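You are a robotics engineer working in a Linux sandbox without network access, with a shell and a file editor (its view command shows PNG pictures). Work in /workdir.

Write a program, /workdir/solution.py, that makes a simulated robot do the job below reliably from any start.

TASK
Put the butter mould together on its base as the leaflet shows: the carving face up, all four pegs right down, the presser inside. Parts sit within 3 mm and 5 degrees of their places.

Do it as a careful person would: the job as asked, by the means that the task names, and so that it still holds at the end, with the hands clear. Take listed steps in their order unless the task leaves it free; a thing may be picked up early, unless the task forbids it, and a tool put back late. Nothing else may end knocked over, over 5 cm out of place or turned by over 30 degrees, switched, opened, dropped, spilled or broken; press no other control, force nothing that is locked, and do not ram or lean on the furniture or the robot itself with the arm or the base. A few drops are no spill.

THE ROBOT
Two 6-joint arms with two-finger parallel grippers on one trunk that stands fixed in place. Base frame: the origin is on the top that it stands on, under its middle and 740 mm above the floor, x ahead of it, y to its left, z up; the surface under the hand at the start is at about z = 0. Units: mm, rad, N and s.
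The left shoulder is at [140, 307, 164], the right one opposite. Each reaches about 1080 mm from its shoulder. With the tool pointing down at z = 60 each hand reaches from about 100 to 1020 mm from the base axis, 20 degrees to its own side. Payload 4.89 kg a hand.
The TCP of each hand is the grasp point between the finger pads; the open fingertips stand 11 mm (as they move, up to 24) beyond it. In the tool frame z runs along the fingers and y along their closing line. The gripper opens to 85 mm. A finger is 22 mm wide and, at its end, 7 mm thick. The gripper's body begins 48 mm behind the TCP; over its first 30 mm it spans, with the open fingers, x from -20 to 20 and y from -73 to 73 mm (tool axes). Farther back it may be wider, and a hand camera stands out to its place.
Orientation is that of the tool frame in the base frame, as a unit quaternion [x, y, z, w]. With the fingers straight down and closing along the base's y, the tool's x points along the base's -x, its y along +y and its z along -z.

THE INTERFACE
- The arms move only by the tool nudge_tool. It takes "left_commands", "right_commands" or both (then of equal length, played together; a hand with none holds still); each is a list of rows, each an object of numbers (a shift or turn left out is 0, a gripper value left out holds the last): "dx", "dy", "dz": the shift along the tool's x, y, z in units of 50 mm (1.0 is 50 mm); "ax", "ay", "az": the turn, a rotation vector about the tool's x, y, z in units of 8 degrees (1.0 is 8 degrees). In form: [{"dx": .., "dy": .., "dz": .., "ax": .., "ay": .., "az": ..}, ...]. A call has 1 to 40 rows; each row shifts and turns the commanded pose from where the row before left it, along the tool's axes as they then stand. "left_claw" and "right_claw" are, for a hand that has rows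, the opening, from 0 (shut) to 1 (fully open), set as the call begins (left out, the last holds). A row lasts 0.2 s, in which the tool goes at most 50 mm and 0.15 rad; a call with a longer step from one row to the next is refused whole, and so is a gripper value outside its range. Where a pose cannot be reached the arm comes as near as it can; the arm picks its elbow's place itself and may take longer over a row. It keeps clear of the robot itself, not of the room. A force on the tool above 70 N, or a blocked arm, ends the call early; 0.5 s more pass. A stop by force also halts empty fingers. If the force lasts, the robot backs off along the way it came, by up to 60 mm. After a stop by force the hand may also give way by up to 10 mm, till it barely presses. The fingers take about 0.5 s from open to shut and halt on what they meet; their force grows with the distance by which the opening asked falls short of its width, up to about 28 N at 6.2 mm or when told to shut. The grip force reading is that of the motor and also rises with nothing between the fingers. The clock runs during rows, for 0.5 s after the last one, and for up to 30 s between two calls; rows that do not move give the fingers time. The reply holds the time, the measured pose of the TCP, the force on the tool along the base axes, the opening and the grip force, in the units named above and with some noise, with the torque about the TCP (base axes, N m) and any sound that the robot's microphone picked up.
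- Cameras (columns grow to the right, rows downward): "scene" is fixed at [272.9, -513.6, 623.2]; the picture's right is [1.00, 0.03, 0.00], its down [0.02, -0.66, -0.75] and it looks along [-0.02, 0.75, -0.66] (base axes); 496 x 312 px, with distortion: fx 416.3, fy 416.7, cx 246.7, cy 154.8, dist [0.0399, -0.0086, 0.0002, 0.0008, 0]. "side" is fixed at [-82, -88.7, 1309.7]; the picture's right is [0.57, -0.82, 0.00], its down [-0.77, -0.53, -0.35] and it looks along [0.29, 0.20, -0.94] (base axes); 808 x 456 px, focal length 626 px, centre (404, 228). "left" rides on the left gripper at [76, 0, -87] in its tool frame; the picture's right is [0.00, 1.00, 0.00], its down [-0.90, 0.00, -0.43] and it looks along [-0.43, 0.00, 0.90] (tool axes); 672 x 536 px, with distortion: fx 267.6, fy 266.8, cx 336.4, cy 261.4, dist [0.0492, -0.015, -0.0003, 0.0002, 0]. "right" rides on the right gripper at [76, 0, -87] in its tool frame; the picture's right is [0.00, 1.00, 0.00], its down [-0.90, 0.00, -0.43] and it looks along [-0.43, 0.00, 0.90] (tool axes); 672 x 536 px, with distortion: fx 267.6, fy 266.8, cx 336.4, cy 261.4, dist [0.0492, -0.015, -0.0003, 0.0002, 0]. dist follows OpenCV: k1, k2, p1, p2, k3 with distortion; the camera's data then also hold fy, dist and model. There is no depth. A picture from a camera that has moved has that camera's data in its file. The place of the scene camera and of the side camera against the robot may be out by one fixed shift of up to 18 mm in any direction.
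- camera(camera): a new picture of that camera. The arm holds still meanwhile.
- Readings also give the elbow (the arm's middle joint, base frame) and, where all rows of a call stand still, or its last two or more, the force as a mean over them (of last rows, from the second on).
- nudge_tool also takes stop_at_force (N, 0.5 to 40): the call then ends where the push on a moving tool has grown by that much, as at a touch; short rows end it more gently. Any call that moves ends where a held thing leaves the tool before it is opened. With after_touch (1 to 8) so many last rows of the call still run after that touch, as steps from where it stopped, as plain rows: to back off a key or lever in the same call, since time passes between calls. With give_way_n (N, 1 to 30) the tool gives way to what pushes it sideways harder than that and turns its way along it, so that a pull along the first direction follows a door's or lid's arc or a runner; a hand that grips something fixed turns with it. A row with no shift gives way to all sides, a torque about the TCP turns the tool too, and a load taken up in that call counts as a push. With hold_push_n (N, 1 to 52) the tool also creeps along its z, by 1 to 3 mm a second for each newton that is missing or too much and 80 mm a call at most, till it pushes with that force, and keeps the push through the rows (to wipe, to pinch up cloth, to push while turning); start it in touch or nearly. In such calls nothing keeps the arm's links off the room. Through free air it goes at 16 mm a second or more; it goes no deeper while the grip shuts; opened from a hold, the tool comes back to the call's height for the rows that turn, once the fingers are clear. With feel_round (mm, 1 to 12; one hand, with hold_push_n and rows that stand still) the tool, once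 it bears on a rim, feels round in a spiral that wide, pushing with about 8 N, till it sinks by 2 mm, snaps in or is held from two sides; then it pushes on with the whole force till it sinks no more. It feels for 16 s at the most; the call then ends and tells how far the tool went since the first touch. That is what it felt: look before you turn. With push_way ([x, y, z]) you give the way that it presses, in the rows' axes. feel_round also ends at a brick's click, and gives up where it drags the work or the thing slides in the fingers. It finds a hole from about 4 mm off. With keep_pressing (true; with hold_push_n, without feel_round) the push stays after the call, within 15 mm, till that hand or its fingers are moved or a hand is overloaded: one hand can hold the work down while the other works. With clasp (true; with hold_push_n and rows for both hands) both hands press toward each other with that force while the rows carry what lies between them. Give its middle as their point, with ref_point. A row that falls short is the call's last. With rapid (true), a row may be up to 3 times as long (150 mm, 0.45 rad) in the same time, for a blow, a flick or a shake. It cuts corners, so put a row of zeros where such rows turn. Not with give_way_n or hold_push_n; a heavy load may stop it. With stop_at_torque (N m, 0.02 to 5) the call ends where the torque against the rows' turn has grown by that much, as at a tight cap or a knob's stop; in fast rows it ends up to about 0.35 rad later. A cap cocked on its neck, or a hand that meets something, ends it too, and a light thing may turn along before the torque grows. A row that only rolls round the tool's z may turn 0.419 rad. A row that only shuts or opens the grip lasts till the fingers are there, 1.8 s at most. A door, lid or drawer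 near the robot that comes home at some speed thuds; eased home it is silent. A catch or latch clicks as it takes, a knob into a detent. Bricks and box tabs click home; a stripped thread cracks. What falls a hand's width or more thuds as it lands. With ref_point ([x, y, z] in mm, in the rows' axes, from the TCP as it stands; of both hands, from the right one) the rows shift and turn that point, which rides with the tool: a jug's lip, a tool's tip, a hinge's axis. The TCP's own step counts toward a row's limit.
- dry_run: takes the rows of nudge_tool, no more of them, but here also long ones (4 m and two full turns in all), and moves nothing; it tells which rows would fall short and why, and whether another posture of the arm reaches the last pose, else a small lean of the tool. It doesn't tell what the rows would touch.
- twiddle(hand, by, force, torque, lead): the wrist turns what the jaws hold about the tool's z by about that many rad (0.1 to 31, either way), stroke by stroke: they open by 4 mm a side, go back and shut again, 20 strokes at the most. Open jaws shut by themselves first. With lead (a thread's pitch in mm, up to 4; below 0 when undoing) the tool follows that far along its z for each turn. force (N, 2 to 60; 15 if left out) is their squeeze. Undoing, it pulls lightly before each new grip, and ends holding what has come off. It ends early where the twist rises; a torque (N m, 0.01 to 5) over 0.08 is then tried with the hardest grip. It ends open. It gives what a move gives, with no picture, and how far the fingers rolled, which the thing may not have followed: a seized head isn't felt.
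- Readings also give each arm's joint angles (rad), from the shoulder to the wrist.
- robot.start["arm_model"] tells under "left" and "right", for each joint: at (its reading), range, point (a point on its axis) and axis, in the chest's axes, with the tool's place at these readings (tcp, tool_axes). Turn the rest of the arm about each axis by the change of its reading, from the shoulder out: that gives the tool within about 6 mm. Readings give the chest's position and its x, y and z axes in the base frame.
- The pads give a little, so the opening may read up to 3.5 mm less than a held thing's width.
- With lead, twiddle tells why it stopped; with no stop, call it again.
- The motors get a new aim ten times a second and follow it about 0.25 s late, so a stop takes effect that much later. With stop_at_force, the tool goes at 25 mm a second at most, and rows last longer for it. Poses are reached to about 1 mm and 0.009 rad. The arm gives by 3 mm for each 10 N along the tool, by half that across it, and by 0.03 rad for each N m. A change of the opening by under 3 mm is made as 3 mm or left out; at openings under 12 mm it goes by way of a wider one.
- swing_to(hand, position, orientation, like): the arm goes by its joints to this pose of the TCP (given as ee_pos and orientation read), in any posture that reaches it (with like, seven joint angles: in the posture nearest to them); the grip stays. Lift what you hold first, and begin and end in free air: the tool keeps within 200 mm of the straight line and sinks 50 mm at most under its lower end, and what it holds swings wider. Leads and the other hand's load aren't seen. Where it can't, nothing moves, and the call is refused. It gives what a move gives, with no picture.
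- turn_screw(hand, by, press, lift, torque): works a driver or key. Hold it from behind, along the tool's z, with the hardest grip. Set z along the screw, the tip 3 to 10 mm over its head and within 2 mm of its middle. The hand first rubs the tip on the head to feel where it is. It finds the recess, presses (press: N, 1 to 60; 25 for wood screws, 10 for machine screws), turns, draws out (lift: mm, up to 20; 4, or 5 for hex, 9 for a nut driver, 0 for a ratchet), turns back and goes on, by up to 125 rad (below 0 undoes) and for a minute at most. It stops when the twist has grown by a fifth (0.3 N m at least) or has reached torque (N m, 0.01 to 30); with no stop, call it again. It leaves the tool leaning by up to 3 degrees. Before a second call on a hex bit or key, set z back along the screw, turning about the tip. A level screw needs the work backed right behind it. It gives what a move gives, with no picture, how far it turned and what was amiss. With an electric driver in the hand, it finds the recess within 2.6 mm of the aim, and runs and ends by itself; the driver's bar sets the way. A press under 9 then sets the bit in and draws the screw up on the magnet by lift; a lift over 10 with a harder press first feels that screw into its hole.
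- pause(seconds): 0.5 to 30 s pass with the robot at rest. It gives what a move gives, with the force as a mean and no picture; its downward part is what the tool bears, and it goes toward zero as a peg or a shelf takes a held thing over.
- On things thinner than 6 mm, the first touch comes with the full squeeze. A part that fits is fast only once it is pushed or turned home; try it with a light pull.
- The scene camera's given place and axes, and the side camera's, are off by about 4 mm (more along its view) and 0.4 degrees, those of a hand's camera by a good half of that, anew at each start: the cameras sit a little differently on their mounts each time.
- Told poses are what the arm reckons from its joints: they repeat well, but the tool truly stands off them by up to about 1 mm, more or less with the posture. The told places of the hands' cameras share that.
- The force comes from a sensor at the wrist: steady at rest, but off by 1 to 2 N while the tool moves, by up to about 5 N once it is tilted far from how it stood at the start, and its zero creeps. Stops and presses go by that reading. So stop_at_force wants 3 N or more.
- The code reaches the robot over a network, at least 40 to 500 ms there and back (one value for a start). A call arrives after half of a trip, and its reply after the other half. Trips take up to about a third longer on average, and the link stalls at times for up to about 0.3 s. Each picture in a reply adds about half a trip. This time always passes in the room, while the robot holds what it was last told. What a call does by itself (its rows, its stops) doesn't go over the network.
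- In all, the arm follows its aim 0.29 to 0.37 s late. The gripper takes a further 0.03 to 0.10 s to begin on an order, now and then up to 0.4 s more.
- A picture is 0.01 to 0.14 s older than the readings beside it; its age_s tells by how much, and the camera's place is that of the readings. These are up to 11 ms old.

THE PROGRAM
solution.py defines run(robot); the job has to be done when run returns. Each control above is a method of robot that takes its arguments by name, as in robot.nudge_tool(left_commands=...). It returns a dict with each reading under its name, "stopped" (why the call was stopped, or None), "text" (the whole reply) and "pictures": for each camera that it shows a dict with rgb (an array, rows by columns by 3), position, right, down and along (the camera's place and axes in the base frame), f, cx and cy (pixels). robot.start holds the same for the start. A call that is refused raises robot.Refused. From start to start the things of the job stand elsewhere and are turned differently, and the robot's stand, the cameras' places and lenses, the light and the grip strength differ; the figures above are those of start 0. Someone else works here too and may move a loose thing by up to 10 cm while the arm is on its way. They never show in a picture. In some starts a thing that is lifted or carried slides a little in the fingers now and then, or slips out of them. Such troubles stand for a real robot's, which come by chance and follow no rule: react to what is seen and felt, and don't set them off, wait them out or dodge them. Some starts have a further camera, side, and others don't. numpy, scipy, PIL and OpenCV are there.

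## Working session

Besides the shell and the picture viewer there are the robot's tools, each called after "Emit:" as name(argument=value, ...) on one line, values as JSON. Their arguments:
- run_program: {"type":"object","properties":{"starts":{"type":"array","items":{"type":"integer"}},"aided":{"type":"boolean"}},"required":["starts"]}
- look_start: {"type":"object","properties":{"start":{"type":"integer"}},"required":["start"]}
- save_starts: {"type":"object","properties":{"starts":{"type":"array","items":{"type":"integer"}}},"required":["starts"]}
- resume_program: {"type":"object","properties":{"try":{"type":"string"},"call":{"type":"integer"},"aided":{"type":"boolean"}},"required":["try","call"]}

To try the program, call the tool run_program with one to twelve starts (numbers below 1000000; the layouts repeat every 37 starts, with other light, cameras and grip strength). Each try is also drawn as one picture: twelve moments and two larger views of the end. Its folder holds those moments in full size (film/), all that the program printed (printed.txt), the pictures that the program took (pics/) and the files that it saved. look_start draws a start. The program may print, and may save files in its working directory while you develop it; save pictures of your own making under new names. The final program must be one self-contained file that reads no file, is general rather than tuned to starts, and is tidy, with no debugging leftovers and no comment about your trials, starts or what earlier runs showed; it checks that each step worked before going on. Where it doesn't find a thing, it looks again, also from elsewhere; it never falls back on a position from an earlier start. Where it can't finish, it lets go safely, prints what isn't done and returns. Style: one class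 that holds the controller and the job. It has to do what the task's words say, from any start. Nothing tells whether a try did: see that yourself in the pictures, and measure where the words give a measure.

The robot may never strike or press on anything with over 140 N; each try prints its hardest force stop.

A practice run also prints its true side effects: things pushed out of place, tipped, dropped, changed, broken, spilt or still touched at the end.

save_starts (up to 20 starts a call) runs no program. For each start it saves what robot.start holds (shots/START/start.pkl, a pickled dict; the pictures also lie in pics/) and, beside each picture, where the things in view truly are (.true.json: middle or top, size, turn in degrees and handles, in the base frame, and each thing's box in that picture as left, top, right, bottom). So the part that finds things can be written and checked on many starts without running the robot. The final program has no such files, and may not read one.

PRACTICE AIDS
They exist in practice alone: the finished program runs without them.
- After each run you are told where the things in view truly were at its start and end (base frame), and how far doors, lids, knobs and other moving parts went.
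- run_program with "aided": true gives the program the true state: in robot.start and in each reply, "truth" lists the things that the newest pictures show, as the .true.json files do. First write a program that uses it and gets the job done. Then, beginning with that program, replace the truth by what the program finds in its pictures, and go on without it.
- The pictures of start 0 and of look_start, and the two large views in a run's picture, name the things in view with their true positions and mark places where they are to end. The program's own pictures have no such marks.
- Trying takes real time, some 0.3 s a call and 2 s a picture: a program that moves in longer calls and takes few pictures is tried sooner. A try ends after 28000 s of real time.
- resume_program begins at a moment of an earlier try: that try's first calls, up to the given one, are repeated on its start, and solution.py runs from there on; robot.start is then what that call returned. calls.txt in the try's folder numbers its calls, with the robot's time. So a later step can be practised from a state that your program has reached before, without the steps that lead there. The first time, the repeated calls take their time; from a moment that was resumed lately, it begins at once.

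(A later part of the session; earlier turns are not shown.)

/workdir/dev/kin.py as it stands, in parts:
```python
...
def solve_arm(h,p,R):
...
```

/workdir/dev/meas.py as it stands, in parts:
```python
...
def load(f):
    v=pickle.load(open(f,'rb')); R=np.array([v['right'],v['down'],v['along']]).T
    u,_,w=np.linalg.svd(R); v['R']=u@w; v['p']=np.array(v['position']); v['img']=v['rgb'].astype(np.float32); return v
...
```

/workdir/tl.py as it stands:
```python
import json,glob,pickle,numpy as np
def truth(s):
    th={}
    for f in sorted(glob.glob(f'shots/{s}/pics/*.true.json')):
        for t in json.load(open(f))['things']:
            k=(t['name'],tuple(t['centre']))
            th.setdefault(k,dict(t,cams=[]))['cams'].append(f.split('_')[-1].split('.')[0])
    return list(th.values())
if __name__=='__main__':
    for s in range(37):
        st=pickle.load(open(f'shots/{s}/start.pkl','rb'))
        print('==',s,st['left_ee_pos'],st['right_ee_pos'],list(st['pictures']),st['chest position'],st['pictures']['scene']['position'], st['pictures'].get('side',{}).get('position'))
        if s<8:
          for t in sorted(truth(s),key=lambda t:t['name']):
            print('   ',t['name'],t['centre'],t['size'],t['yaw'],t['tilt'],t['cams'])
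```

View /workdir/start0/pics/000_scene.png

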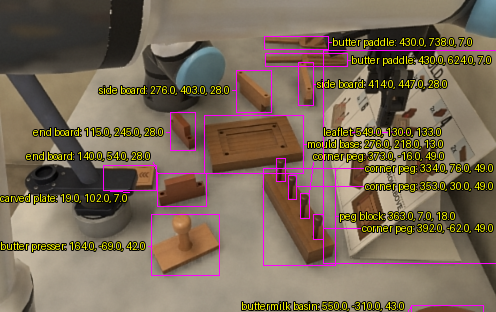

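View /workdir/start0/pics/000_right.png

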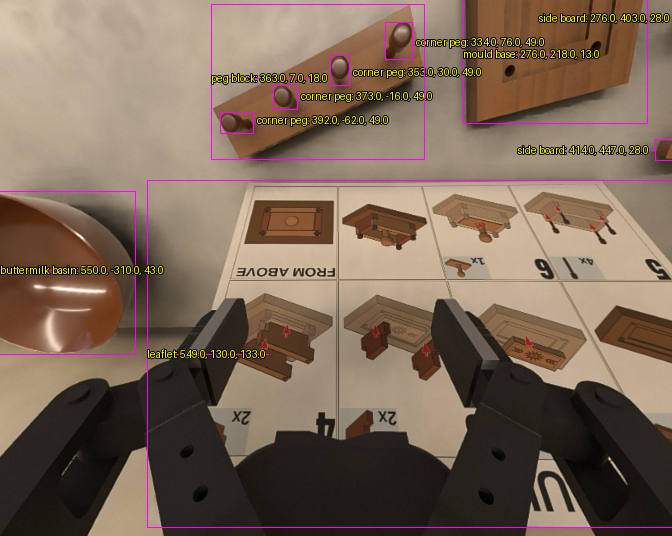

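View /workdir/lay0.png

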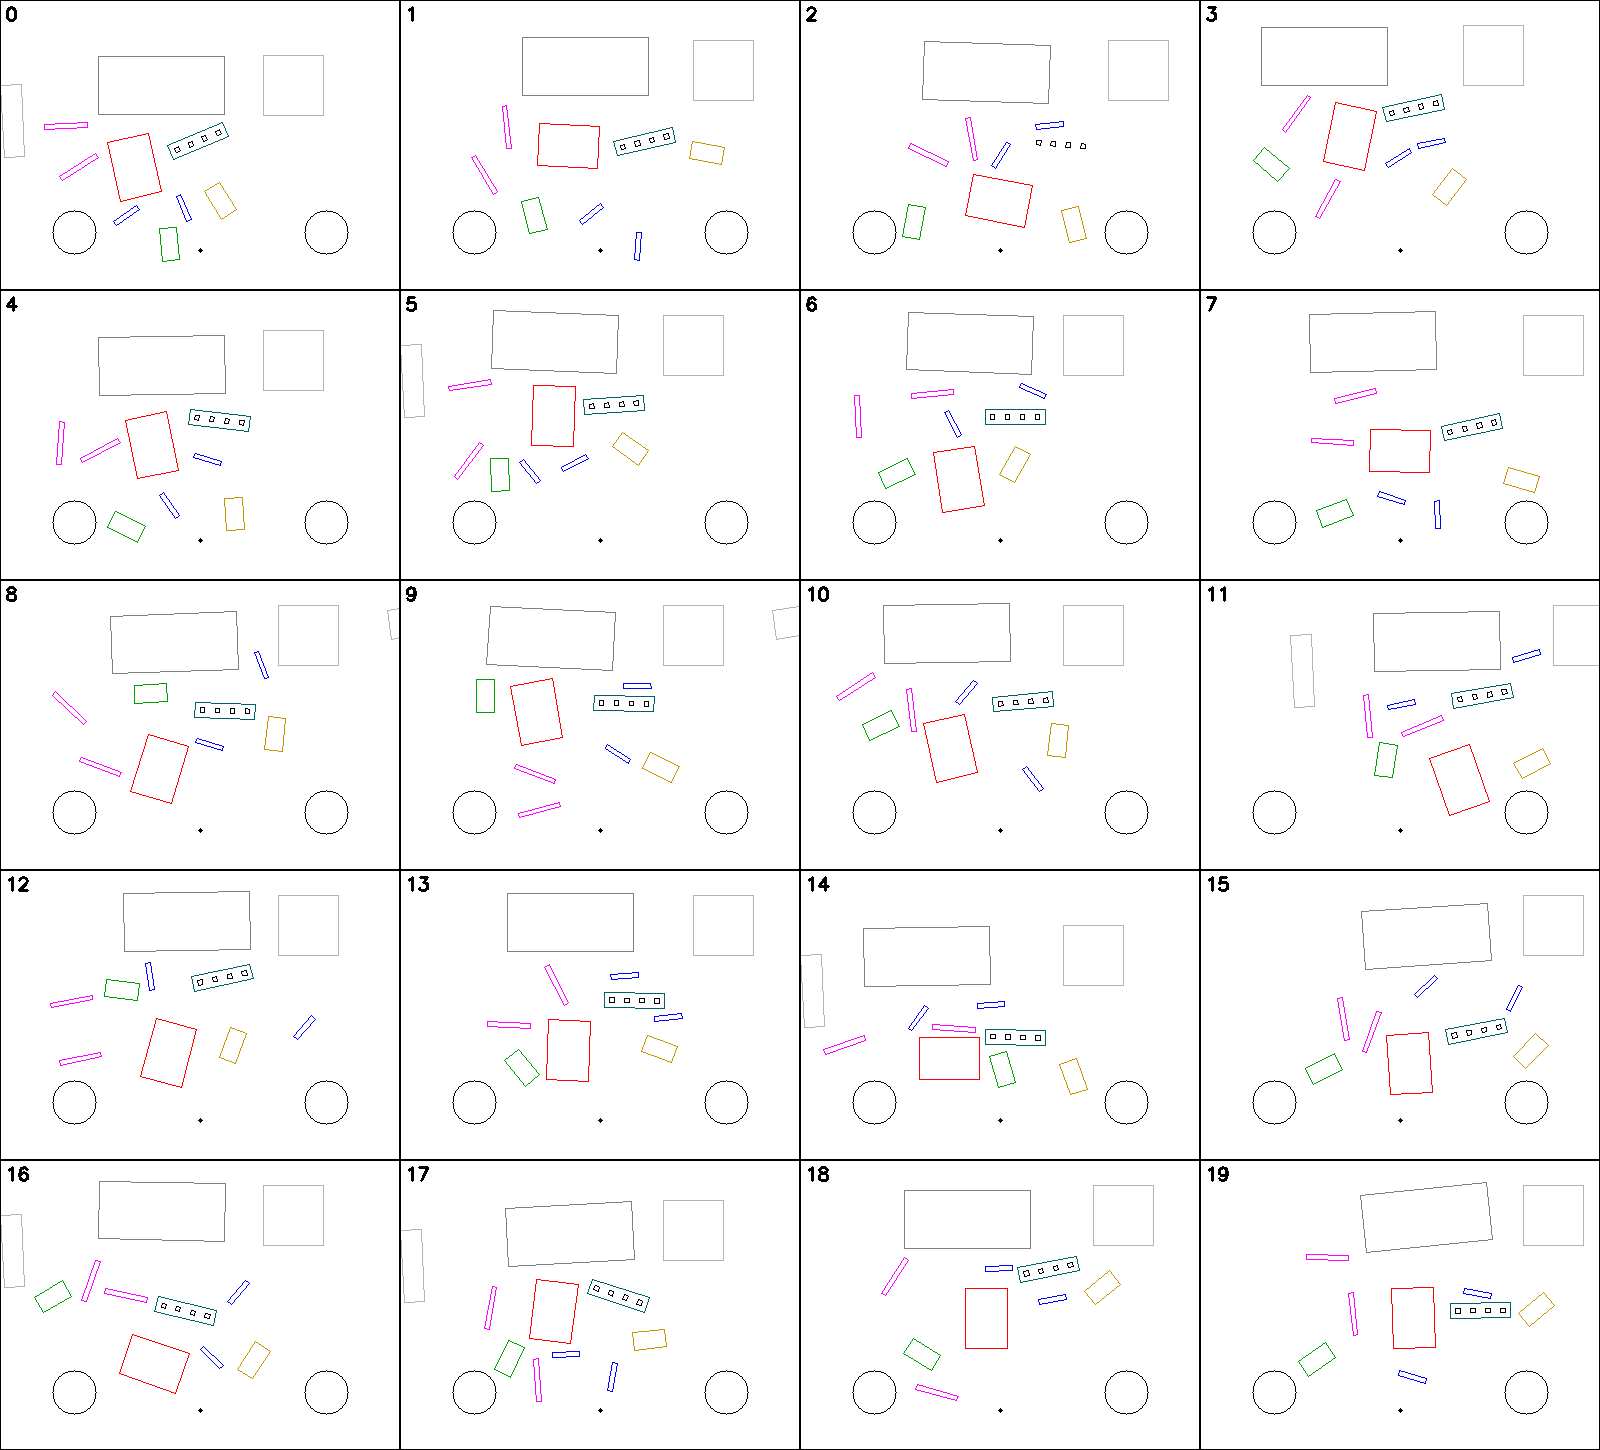

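View /workdir/lay1.png

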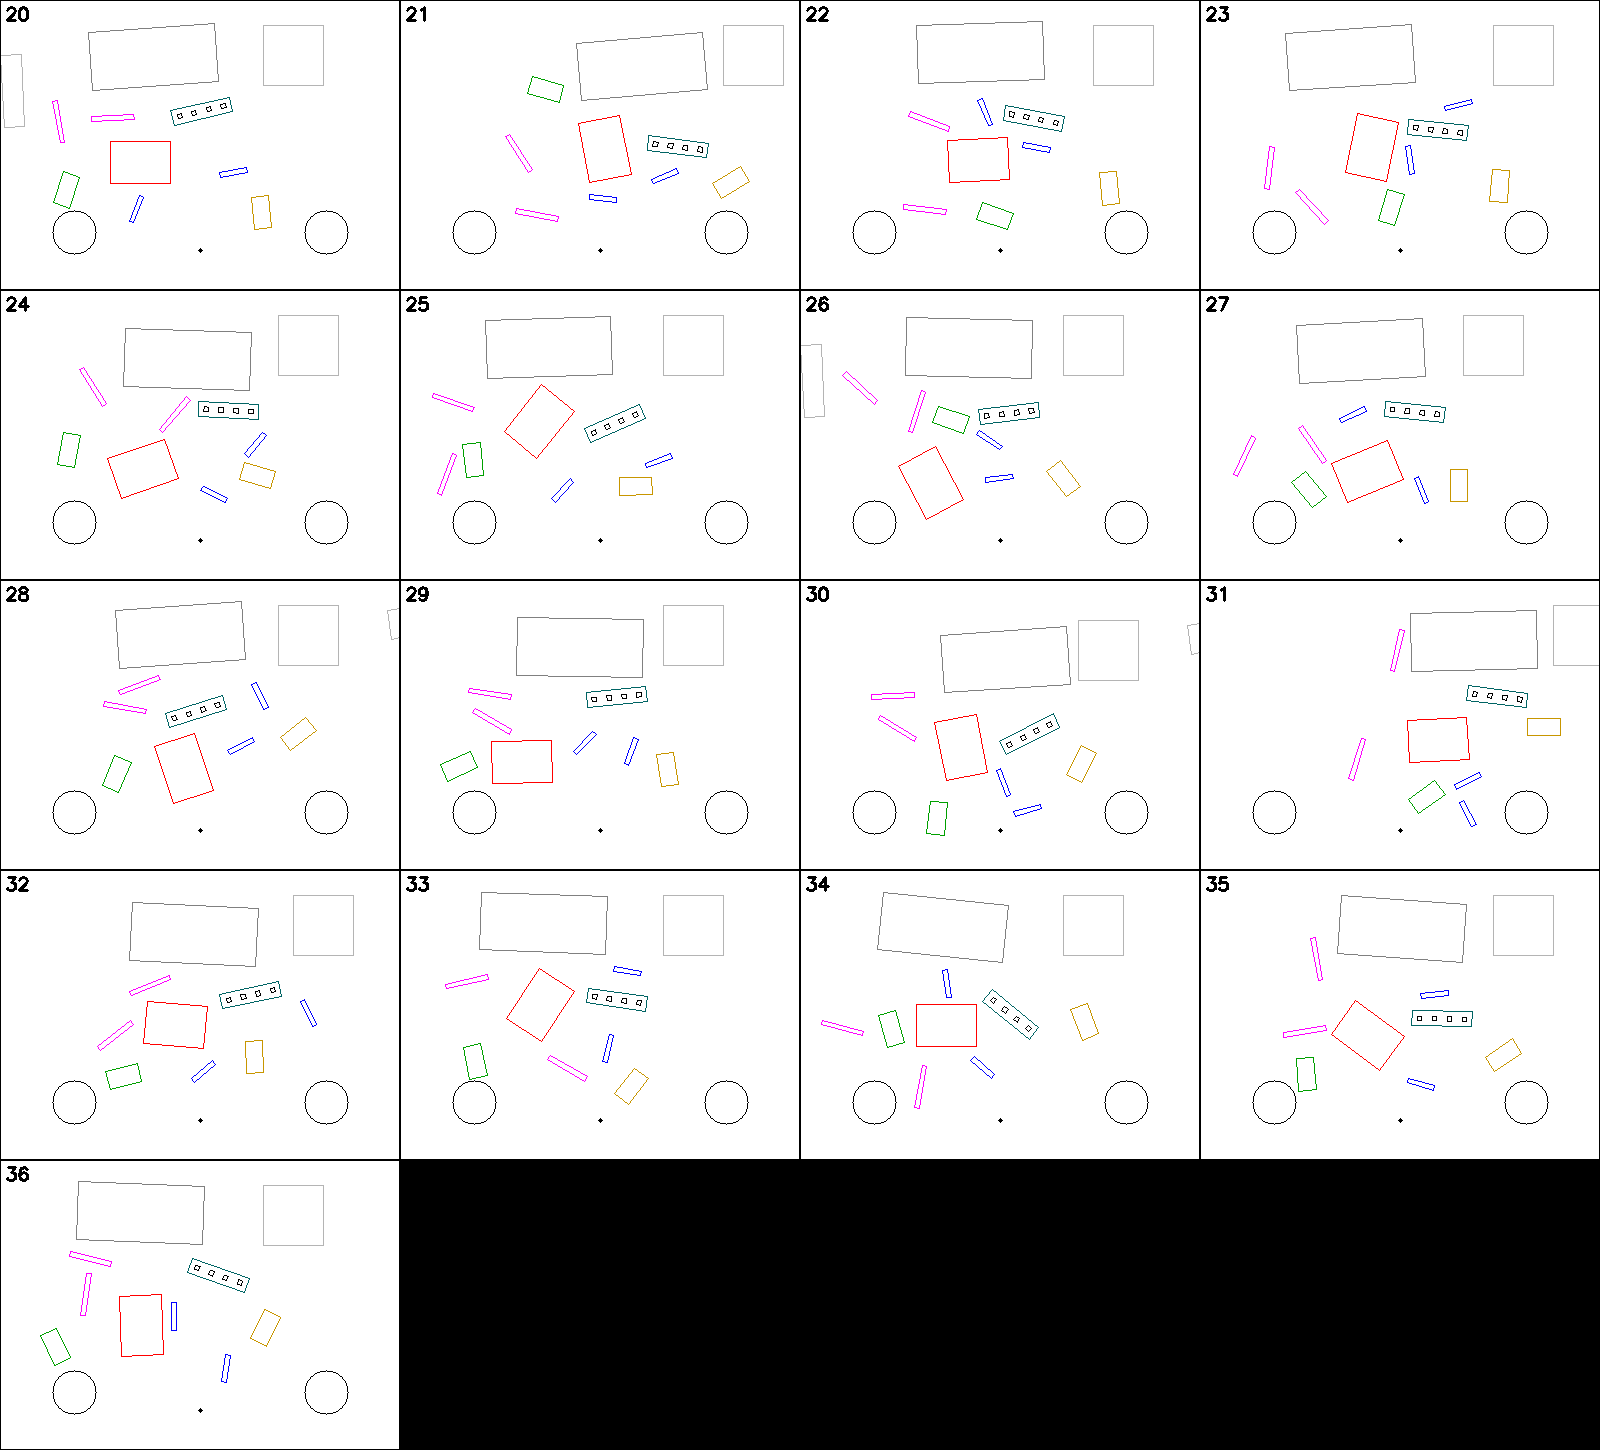

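```bash
cd /workdir; python -c "
import cv2,numpy as np
ims=[cv2.imread(f) for f in ['base.png','end.png','side.png']]
print([i.shape for i in ims])
cv2.imwrite('a.png',np.vstack([cv2.resize(i,None,fx=.75,fy=.75,interpolation=cv2.INTER_AREA) for i in ims]))
"; ls runs/006*/ runs/004*/; cat dev/meas2.py | head -60; cat dev/leaf.py
```

```text
[(600, 1980, 3), (600, 1980, 3), (600, 1980, 3)]
runs/004_start0/:
0.pkl
1.pkl
10.pkl
11.pkl
2.pkl
3.pkl
4.pkl
5.pkl
6.pkl
7.pkl
8.pkl
9.pkl
calls.txt
film
film.png
pics
printed.txt
solution.py

runs/006_start20/:
base0.pkl
base1.pkl
base2.pkl
base3.pkl
base4.pkl
base5.pkl
block0.pkl
block1.pkl
block2.pkl
block3.pkl
block4.pkl
calls.txt
end0.pkl
end1.pkl
end2.pkl
end3.pkl
end4.pkl
end5.pkl
film
film.png
pics
plate0.pkl
plate1.pkl
plate2.pkl
plate3.pkl
plate4.pkl
presser0.pkl
presser1.pkl
presser2.pkl
presser3.pkl
presser4.pkl
presser5.pkl
printed.txt
side0.pkl
side1.pkl
side2.pkl
side3.pkl
side4.pkl
solution.py
import sys; sys.path.insert(0,'dev')
import meas; from meas import *
D='runs/006_start20/'
l0=meas.load
for gam in (1.0,2.2):
    def ld(f):
        v=l0(f); v['img']=((v['img']/160)**gam*160).astype(np.float32); return v
    meas.load=ld
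    print('gamma',gam)
    import io,contextlib
    def q(*a,**k):
        s=io.StringIO()
        with contextlib.redirect_stdout(s): r=fit(*a,**k)
        print(s.getvalue().split('\n')[0]); return r
    for pp in (0,-0.5):
      q([D+f'base{i}.pkl' for i in range(5)],base,dict(A=100,B=70,H=26,a1=71.5,b1=46.5,z1=22,a2=55,b2=30,z2=18,hx=63,hy=38,r=4.6),['A','B','H','a1','b1','z1','a2','b2','z2','hx','hy','r'],(293,198,90),'base',rads=(7,4,2,1.5,1.2,1),pp=pp)
    q([D+f'end{i}.pkl' for i in range(6)],end,dict(A=46,a=30,z=27.5,H=55,h=8,hx=38,r=4.6),['A','a','z','H','h','hx','r'],(258,-111,101),'end')
    q([D+f'side{i}.pkl' for i in range(5)],side,dict(A=71,a=55,z=27.5,H=55,h=8,hx=63,r=4.6),['A','a','z','H','h','hx','r'],(428,471,10),'side')
    Vp,Cp=q([D+f'presser{i}.pkl' for i in (0,1,3,4,5)],slab,dict(A=54,B=29,H=12),['A','B','H'],(125,-205,6),'presser')
    Vb,Cb=q([D+f'block{i}.pkl' for i in range(5)],slab,dict(A=100,B=25,H=36),['A','B','H'],(463,-6,-77),'block')
# side projection onto the plane through the axis
def flat(v,R,p,o,w,z0,z1,S=10):
    d=p-o; d[2]=0; d/=np.linalg.norm(d); u=np.array([-d[1],d[0],0])
    a,z=np.meshgrid(np.arange(-w,w,1/S),np.arange(z1,z0,-1/S))
    P=o+a.reshape(-1,1)*u+z.reshape(-1,1)*[0,0,1]
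    uv=project(v,P,R,p).reshape(*a.shape,2).astype(np.float32)
    im=cv2.remap(v['rgb'][:,:,::-1].copy(),uv[...,0],uv[...,1],cv2.INTER_CUBIC)
    for zz in range(z0,z1,10): cv2.line(im,(0,(z1-zz)*S),(30,(z1-zz)*S),(0,255,0)); cv2.putText(im,str(zz),(0,(z1-zz)*S-3),0,.5,(0,255,0))
    for x in range(-w,w,5): cv2.line(im,((x+w)*S,0),((x+w)*S,15),(0,255,0))
    el=np.degrees(np.arctan2(p[2]-70,np.linalg.norm((p-o)[:2]))); cv2.putText(im,'%.0f'%el,(50,40),0,.7,(0,255,0))
    return im
ims=[flat(Vp[3],*Cp[3],np.zeros(3),25,0,110)]
ims+=[flat(Vb[i],*Cb[i],np.array([x,0,0.]),15,0,110) for i,x in ((1,25),(1,-25),(2,75),(3,-75))]
cv2.imwrite('a.png',np.hstack(ims))
import sys; sys.path.insert(0,'dev')
from meas import *
import glob
for run in('004','006','007'):
  for h in('left','right'):
    A=[];b=[];rv=[]
    for f in glob.glob(f'runs/{run}*/*.pkl'):
        v=load(f)
        if v.get('hand','left' if f.endswith('/11.pkl') else 'right')!=h: continue
        R=Rot.from_quat(v[h+'_orientation']).as_matrix(); A.append(np.hstack([R,np.eye(3)])); b.append(v['p']-v[h+'_ee_pos']); rv.append(np.degrees(Rot.from_matrix(R.T@v['R']@np.array([[0,1,0],[-0.9032,0,-0.4292],[-0.4292,0,0.9032]])).as_rotvec()))
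    if len(A)>4:
        A=np.vstack(A);b=np.concatenate(b);x=np.linalg.lstsq(A,b,rcond=None)[0]; print(run,h,x,np.std(A@x-b),np.mean(rv,0),np.std(rv,0))
def flat(v,c,yaw,lean,x0,S=2):
    a=np.radians(yaw); ex=np.array([np.cos(a),np.sin(a),0]); ey=np.array([-np.sin(a),np.cos(a),0]); l=np.radians(lean)
    u,w=np.meshgrid(np.arange(-230,230,1/S),np.arange(320,-20,-1/S))
    P=np.array([*c,0])+x0*ey+u.reshape(-1,1)*ex+w.reshape(-1,1)*(np.sin(l)*ey+np.cos(l)*np.array([0,0,1]))
    uv=project(v,P).reshape(*u.shape,2).astype(np.float32)
    im=cv2.remap(v['rgb'][:,:,::-1].copy(),uv[...,0],uv[...,1],cv2.INTER_CUBIC)
    for t in range(-200,230,50): cv2.line(im,((t+230)*S,0),((t+230)*S,700),(0,160,0) if t else (0,0,255))
    for t in range(0,320,50): cv2.line(im,(0,(320-t)*S),(920,(320-t)*S),(0,160,0) if t else (0,0,255))
    return im
D=glob.glob('runs/007*/')[0]
ims=[flat(load(D+k+'.pkl'),(644,155),-86,28,-96.5) for k in('m2','m3')]
ims2=[flat(load(f'runs/004_start0/{k}.pkl'),(549,130),-90,28,-96.5) for k in(0,2)]
cv2.imwrite('a.jpg',np.vstack([np.hstack(ims),np.hstack(ims2)]))
```

View /workdir/a.png

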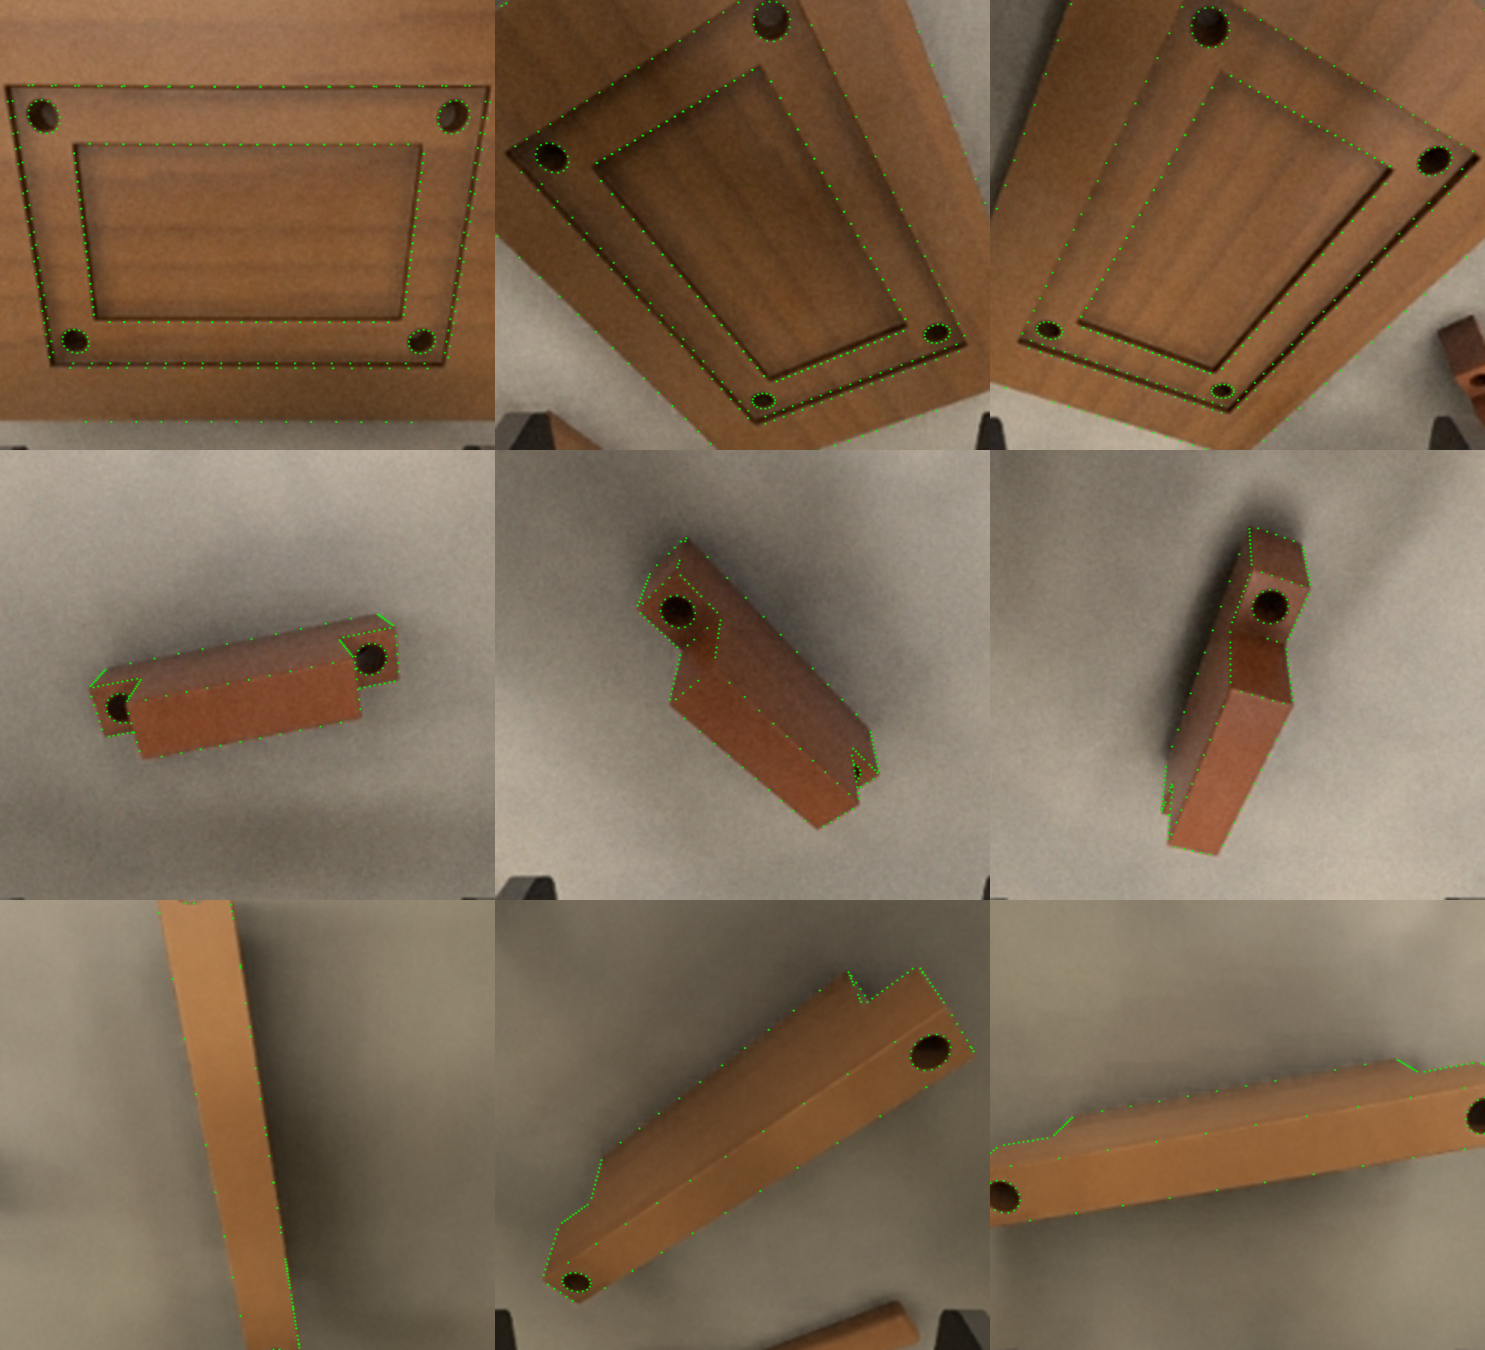

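```bash
cd /workdir; mkdir -p src; cat > src/a_geometry.py <<'EOF'
"""Puts the butter mould together on its base: plate, end boards, side boards, pegs, presser.

Lengths are in mm and angles in rad. Poses are 4 x 4 matrices in the robot's base frame unless
said otherwise. A part's own frame has x along its length, z up and its origin under its middle.
"""
import itertools
from types import SimpleNamespace as Record

import cv2
import numpy as np
from scipy.ndimage import gaussian_filter1d
from scipy.sparse.csgraph import dijkstra
from scipy.spatial.transform import Rotation

inv = np.linalg.inv
norm = np.linalg.norm
UP = np.array([0.0, 0.0, 1.0])
SIGNS = (1, -1)


# ---------------------------------------------------------------------------------------------
# Poses

def make_pose(position=(0, 0, 0), turn=(0, 0, 0)):
    """The pose with this position and this rotation vector."""
    pose = np.eye(4)
    pose[:3, :3] = Rotation.from_rotvec(turn).as_matrix()
    pose[:3, 3] = position
    return pose


def flat_pose(x, y, z=0.0, yaw=0.0):
    return make_pose((x, y, z), (0, 0, yaw))


def tool_down(x, y, z, yaw=0.0, pitch=0.0):
    """A tool pose with the fingers down; the hand's camera looks a little toward yaw."""
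    return flat_pose(x, y, z, yaw) @ make_pose(turn=(0, np.pi + pitch, 0))


def raised(pose, height):
    return flat_pose(0, 0, height) @ pose


def carry(pose, points):
    """Points given in the frame of the pose, in the frame around it."""
    return points @ pose[:3, :3].T + pose[:3, 3]


def turn_of(pose):
    return Rotation.from_matrix(pose[:3, :3]).as_rotvec()


def yaw_of(pose):
    return np.arctan2(pose[1, 0], pose[0, 0])


def gap_between(a, b):
    """The distance and the angle between two poses."""
    return norm(a[:3, 3] - b[:3, 3]), norm(turn_of(inv(a) @ b))


def blend(a, b, share):
    """The pose that lies this share of the way from a to b."""
    pose = a @ make_pose(turn=share * turn_of(inv(a) @ b))
    pose[:3, 3] = a[:3, 3] + share * (b[:3, 3] - a[:3, 3])
    return pose


def straight(a, b, step):
    """Poses on the straight way from a to b, at most a step apart, without a itself."""
    length, angle = gap_between(a, b)
    count = max(1, int(np.ceil(max(length, 350 * angle) / step)))
    return [blend(a, b, (i + 1) / count) for i in range(count)]


def grid(*axes):
    return np.array(list(itertools.product(*axes)), float)

EOF
cat > dev/chk.py <<'EOF'
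import sys,pickle; sys.path[:0]=['.','dev']
import numpy as np
from tl import truth
from kin import *
np.set_printoptions(suppress=True,linewidth=200,precision=3)
for s in range(37):
    st=pickle.load(open(f'shots/{s}/start.pkl','rb'))
    T=truth(s)
    o=[]
    for h in('left','right'):
        q,_=solve_arm(h,np.array(st[h+'_ee_pos']),Rot.from_quat(st[h+'_orientation']).as_matrix())
        o.append(np.abs(q-st[h+'_joint angles']).max())
    print(s,sorted({t['foot_top_z'][0] for t in T}),np.array(o),st['chest position'],st['left_ee_pos'],st['right_ee_pos'],sorted({t['name'] for t in T}-{'mould base','carved plate','end board','side board','corner peg','butter presser','leaflet','peg block','butter paddle','buttermilk basin'}), [ (t['centre'][:2],t['yaw']) for t in T if t['name']=='leaflet'])
EOF
python dev/chk.py
```

```text
0 [0.0, 8.0] [0.002 0.001] [-0.0, 0.0, 163.9] [402.5, 497.6, 255.3] [474.1, 30.3, 254.1] [] [([549.0, 130.0], -90.0)]
1 [0.0, 8.0] [0.001 0.003] [0.1, 0.1, 163.8] [557.6, 60.3, 278.2] [488.7, -357.3, 343.6] [] [([611.0, 50.0], -90.0)]
2 [0.0, 8.0] [0.002 0.002] [0.0, 0.0, 163.8] [558.5, 53.5, 349.6] [573.2, -524.4, 255.9] ['chicory canister', 'cocoa canister'] [([592.0, 44.0], -92.0)]
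3 [0.0, 8.0] [0.001 0.002] [-0.1, 0.0, 164.1] [525.0, 197.7, 344.6] [508.5, -236.5, 280.3] [] [([644.0, 251.0], -90.0)]
4 [0.0, 8.0] [0.    0.002] [-0.0, -0.2, 163.9] [580.2, 289.5, 323.0] [527.6, -188.8, 263.2] [] [([581.0, 127.0], -89.0)]
5 [0.0, 8.0] [0.002 0.001] [-0.0, -0.1, 164.0] [627.3, 348.9, 285.7] [607.9, -97.4, 260.7] [] [([660.0, 150.0], -92.0)]
6 [0.0, 8.0] [0.001 0.002] [-0.3, -0.0, 164.1] [580.1, 259.8, 278.7] [533.5, -172.9, 317.3] [] [([656.0, 100.0], -92.0)]
7 [0.0, 8.0] [0.001 0.001] [0.1, 0.1, 164.1] [471.4, -53.8, 261.8] [451.5, -609.1, 285.4] ['chicory canister'] [([660.0, 89.0], -89.0)]
8 [0.0, 8.0] [0.001 0.002] [0.0, -0.2, 164.1] [552.8, 94.0, 252.2] [662.9, -450.9, 292.4] ['chicory canister', 'cocoa canister'] [([624.0, 85.0], -88.0)]
9 [0.0, 8.0] [0.001 0.001] [0.0, 0.1, 163.9] [599.9, 181.5, 271.5] [540.5, -300.9, 245.9] ['chicory canister'] [([638.0, 162.0], -93.0)]
10 [0.0, 8.0] [0.002 0.002] [-0.0, 0.0, 164.0] [616.0, 267.3, 323.0] [516.3, -218.7, 318.9] [] [([654.0, 177.0], -89.0)]
11 [0.0, 8.0] [0.002 0.002] [-0.0, -0.0, 163.9] [474.6, -5.4, 249.2] [494.0, -577.2, 257.5] ['chicory canister'] [([628.0, -123.0], -89.0)]
12 [0.0, 8.0] [0.001 0.002] [0.0, 0.1, 163.8] [518.6, 214.6, 324.5] [495.5, -262.4, 341.3] [] [([662.0, 43.0], -89.0)]
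13 [0.0, 8.0] [0.001 0.001] [0.1, -0.1, 164.0] [553.1, 93.0, 255.9] [539.3, -446.8, 286.8] ['chicory canister'] [([659.0, 98.0], -90.0)]
14 [0.0, 8.0] [0.002 0.001] [0.1, 0.1, 163.9] [507.2, 398.0, 338.9] [555.2, -82.0, 320.9] [] [([544.0, 243.0], -89.0)]
15 [0.0, 8.0] [0.001 0.001] [-0.1, -0.1, 164.1] [560.2, -31.1, 302.7] [401.6, -488.3, 296.8] [] [([612.0, -89.0], -86.0)]
16 [0.0, 8.0] [0.001 0.001] [-0.0, -0.1, 163.9] [581.6, 340.1, 312.1] [542.9, -140.9, 346.2] [] [([663.0, 126.0], -91.0)]
17 [0.0, 8.0] [0.001 0.002] [-0.2, -0.1, 164.0] [676.7, 327.6, 276.1] [540.2, -152.6, 274.0] [] [([587.0, 101.0], -87.0)]
18 [0.0, 8.0] [0.001 0.002] [0.0, 0.1, 164.0] [556.3, 72.1, 313.5] [595.0, -530.3, 319.3] ['chicory canister', 'cocoa canister'] [([635.0, 108.0], -90.0)]
19 [0.0, 8.0] [0.002 0.002] [0.3, 0.0, 164.0] [384.9, -53.2, 301.1] [401.6, -461.1, 307.4] [] [([642.0, -88.0], -84.0)]
20 [0.0, 8.0] [0.001 0.001] [0.0, 0.0, 163.9] [542.1, 354.3, 343.2] [554.5, -85.7, 350.4] [] [([644.0, 155.0], -86.0)]
21 [0.0, 8.0] [0.002 0.001] [-0.1, -0.0, 164.0] [559.9, -39.4, 316.9] [454.9, -528.3, 338.6] [] [([612.0, -140.0], -85.0)]
22 [0.0, 8.0] [0.002 0.001] [0.0, -0.1, 164.1] [557.3, 64.2, 310.6] [526.0, -426.9, 319.2] ['chicory canister'] [([659.0, 65.0], -88.0)]
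23 [0.0, 8.0] [0.002 0.001] [0.0, -0.1, 164.0] [542.0, 145.3, 312.3] [611.0, -403.2, 262.3] ['chicory canister'] [([641.0, 164.0], -86.0)]
24 [0.0, 8.0] [0.002 0.001] [-0.1, -0.1, 163.9] [613.2, 179.0, 303.2] [516.2, -219.9, 341.9] [] [([602.0, 41.0], -92.0)]
25 [0.0, 8.0] [0.002 0.002] [-0.1, -0.1, 163.9] [572.7, 292.7, 339.9] [545.8, -130.9, 248.4] [] [([641.0, 170.0], -88.0)]
26 [0.0, 8.0] [0.001 0.002] [-0.1, -0.1, 163.9] [663.2, 335.0, 291.0] [638.9, -133.7, 243.1] [] [([640.0, 104.0], -91.0)]
27 [0.0, 8.0] [0.001 0.001] [-0.1, 0.1, 164.0] [490.6, 272.0, 293.1] [574.9, -170.8, 346.4] [] [([630.0, 130.0], -87.0)]
28 [0.0, 8.0] [0.001 0.001] [0.1, -0.1, 164.1] [552.6, 97.1, 268.0] [583.3, -414.7, 328.6] ['chicory canister'] [([650.0, 66.0], -86.0)]
29 [0.0, 8.0] [0.001 0.   ] [-0.1, 0.0, 163.8] [488.8, 275.9, 338.4] [542.4, -142.1, 272.3] [] [([609.0, 66.0], -91.0)]
30 [0.0, 8.0] [0.001 0.001] [0.0, 0.2, 164.0] [554.2, 89.0, 317.8] [688.5, -348.8, 266.0] ['chicory canister'] [([568.0, -19.0], -86.0)]
31 [0.0, 8.0] [0.001 0.001] [-0.0, 0.0, 164.1] [466.7, -87.2, 350.7] [388.7, -511.1, 248.6] [] [([630.0, -247.0], -89.0)]
32 [0.0, 8.0] [0.001 0.001] [0.1, -0.0, 163.8] [646.2, 86.8, 287.8] [524.7, -457.2, 349.6] ['chicory canister'] [([618.0, 20.0], -93.0)]
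33 [0.0, 8.0] [0.002 0.002] [-0.0, 0.1, 163.9] [556.6, 266.1, 321.5] [617.2, -227.3, 271.7] [] [([656.0, 188.0], -92.0)]
34 [0.0, 8.0] [0.001 0.002] [0.0, -0.1, 164.1] [539.9, 294.8, 349.4] [545.9, -129.5, 242.6] [] [([642.0, 190.0], -96.0)]
35 [0.0, 8.0] [0.001 0.001] [0.1, -0.1, 164.0] [473.6, 32.4, 297.9] [600.9, -512.3, 248.4] ['chicory canister', 'cocoa canister'] [([636.0, -7.0], -94.0)]
36 [0.0, 8.0] [0.001 0.   ] [0.1, 0.2, 164.0] [526.2, 194.0, 329.5] [569.7, -221.4, 268.3] [] [([657.0, 197.0], -92.0)]
```

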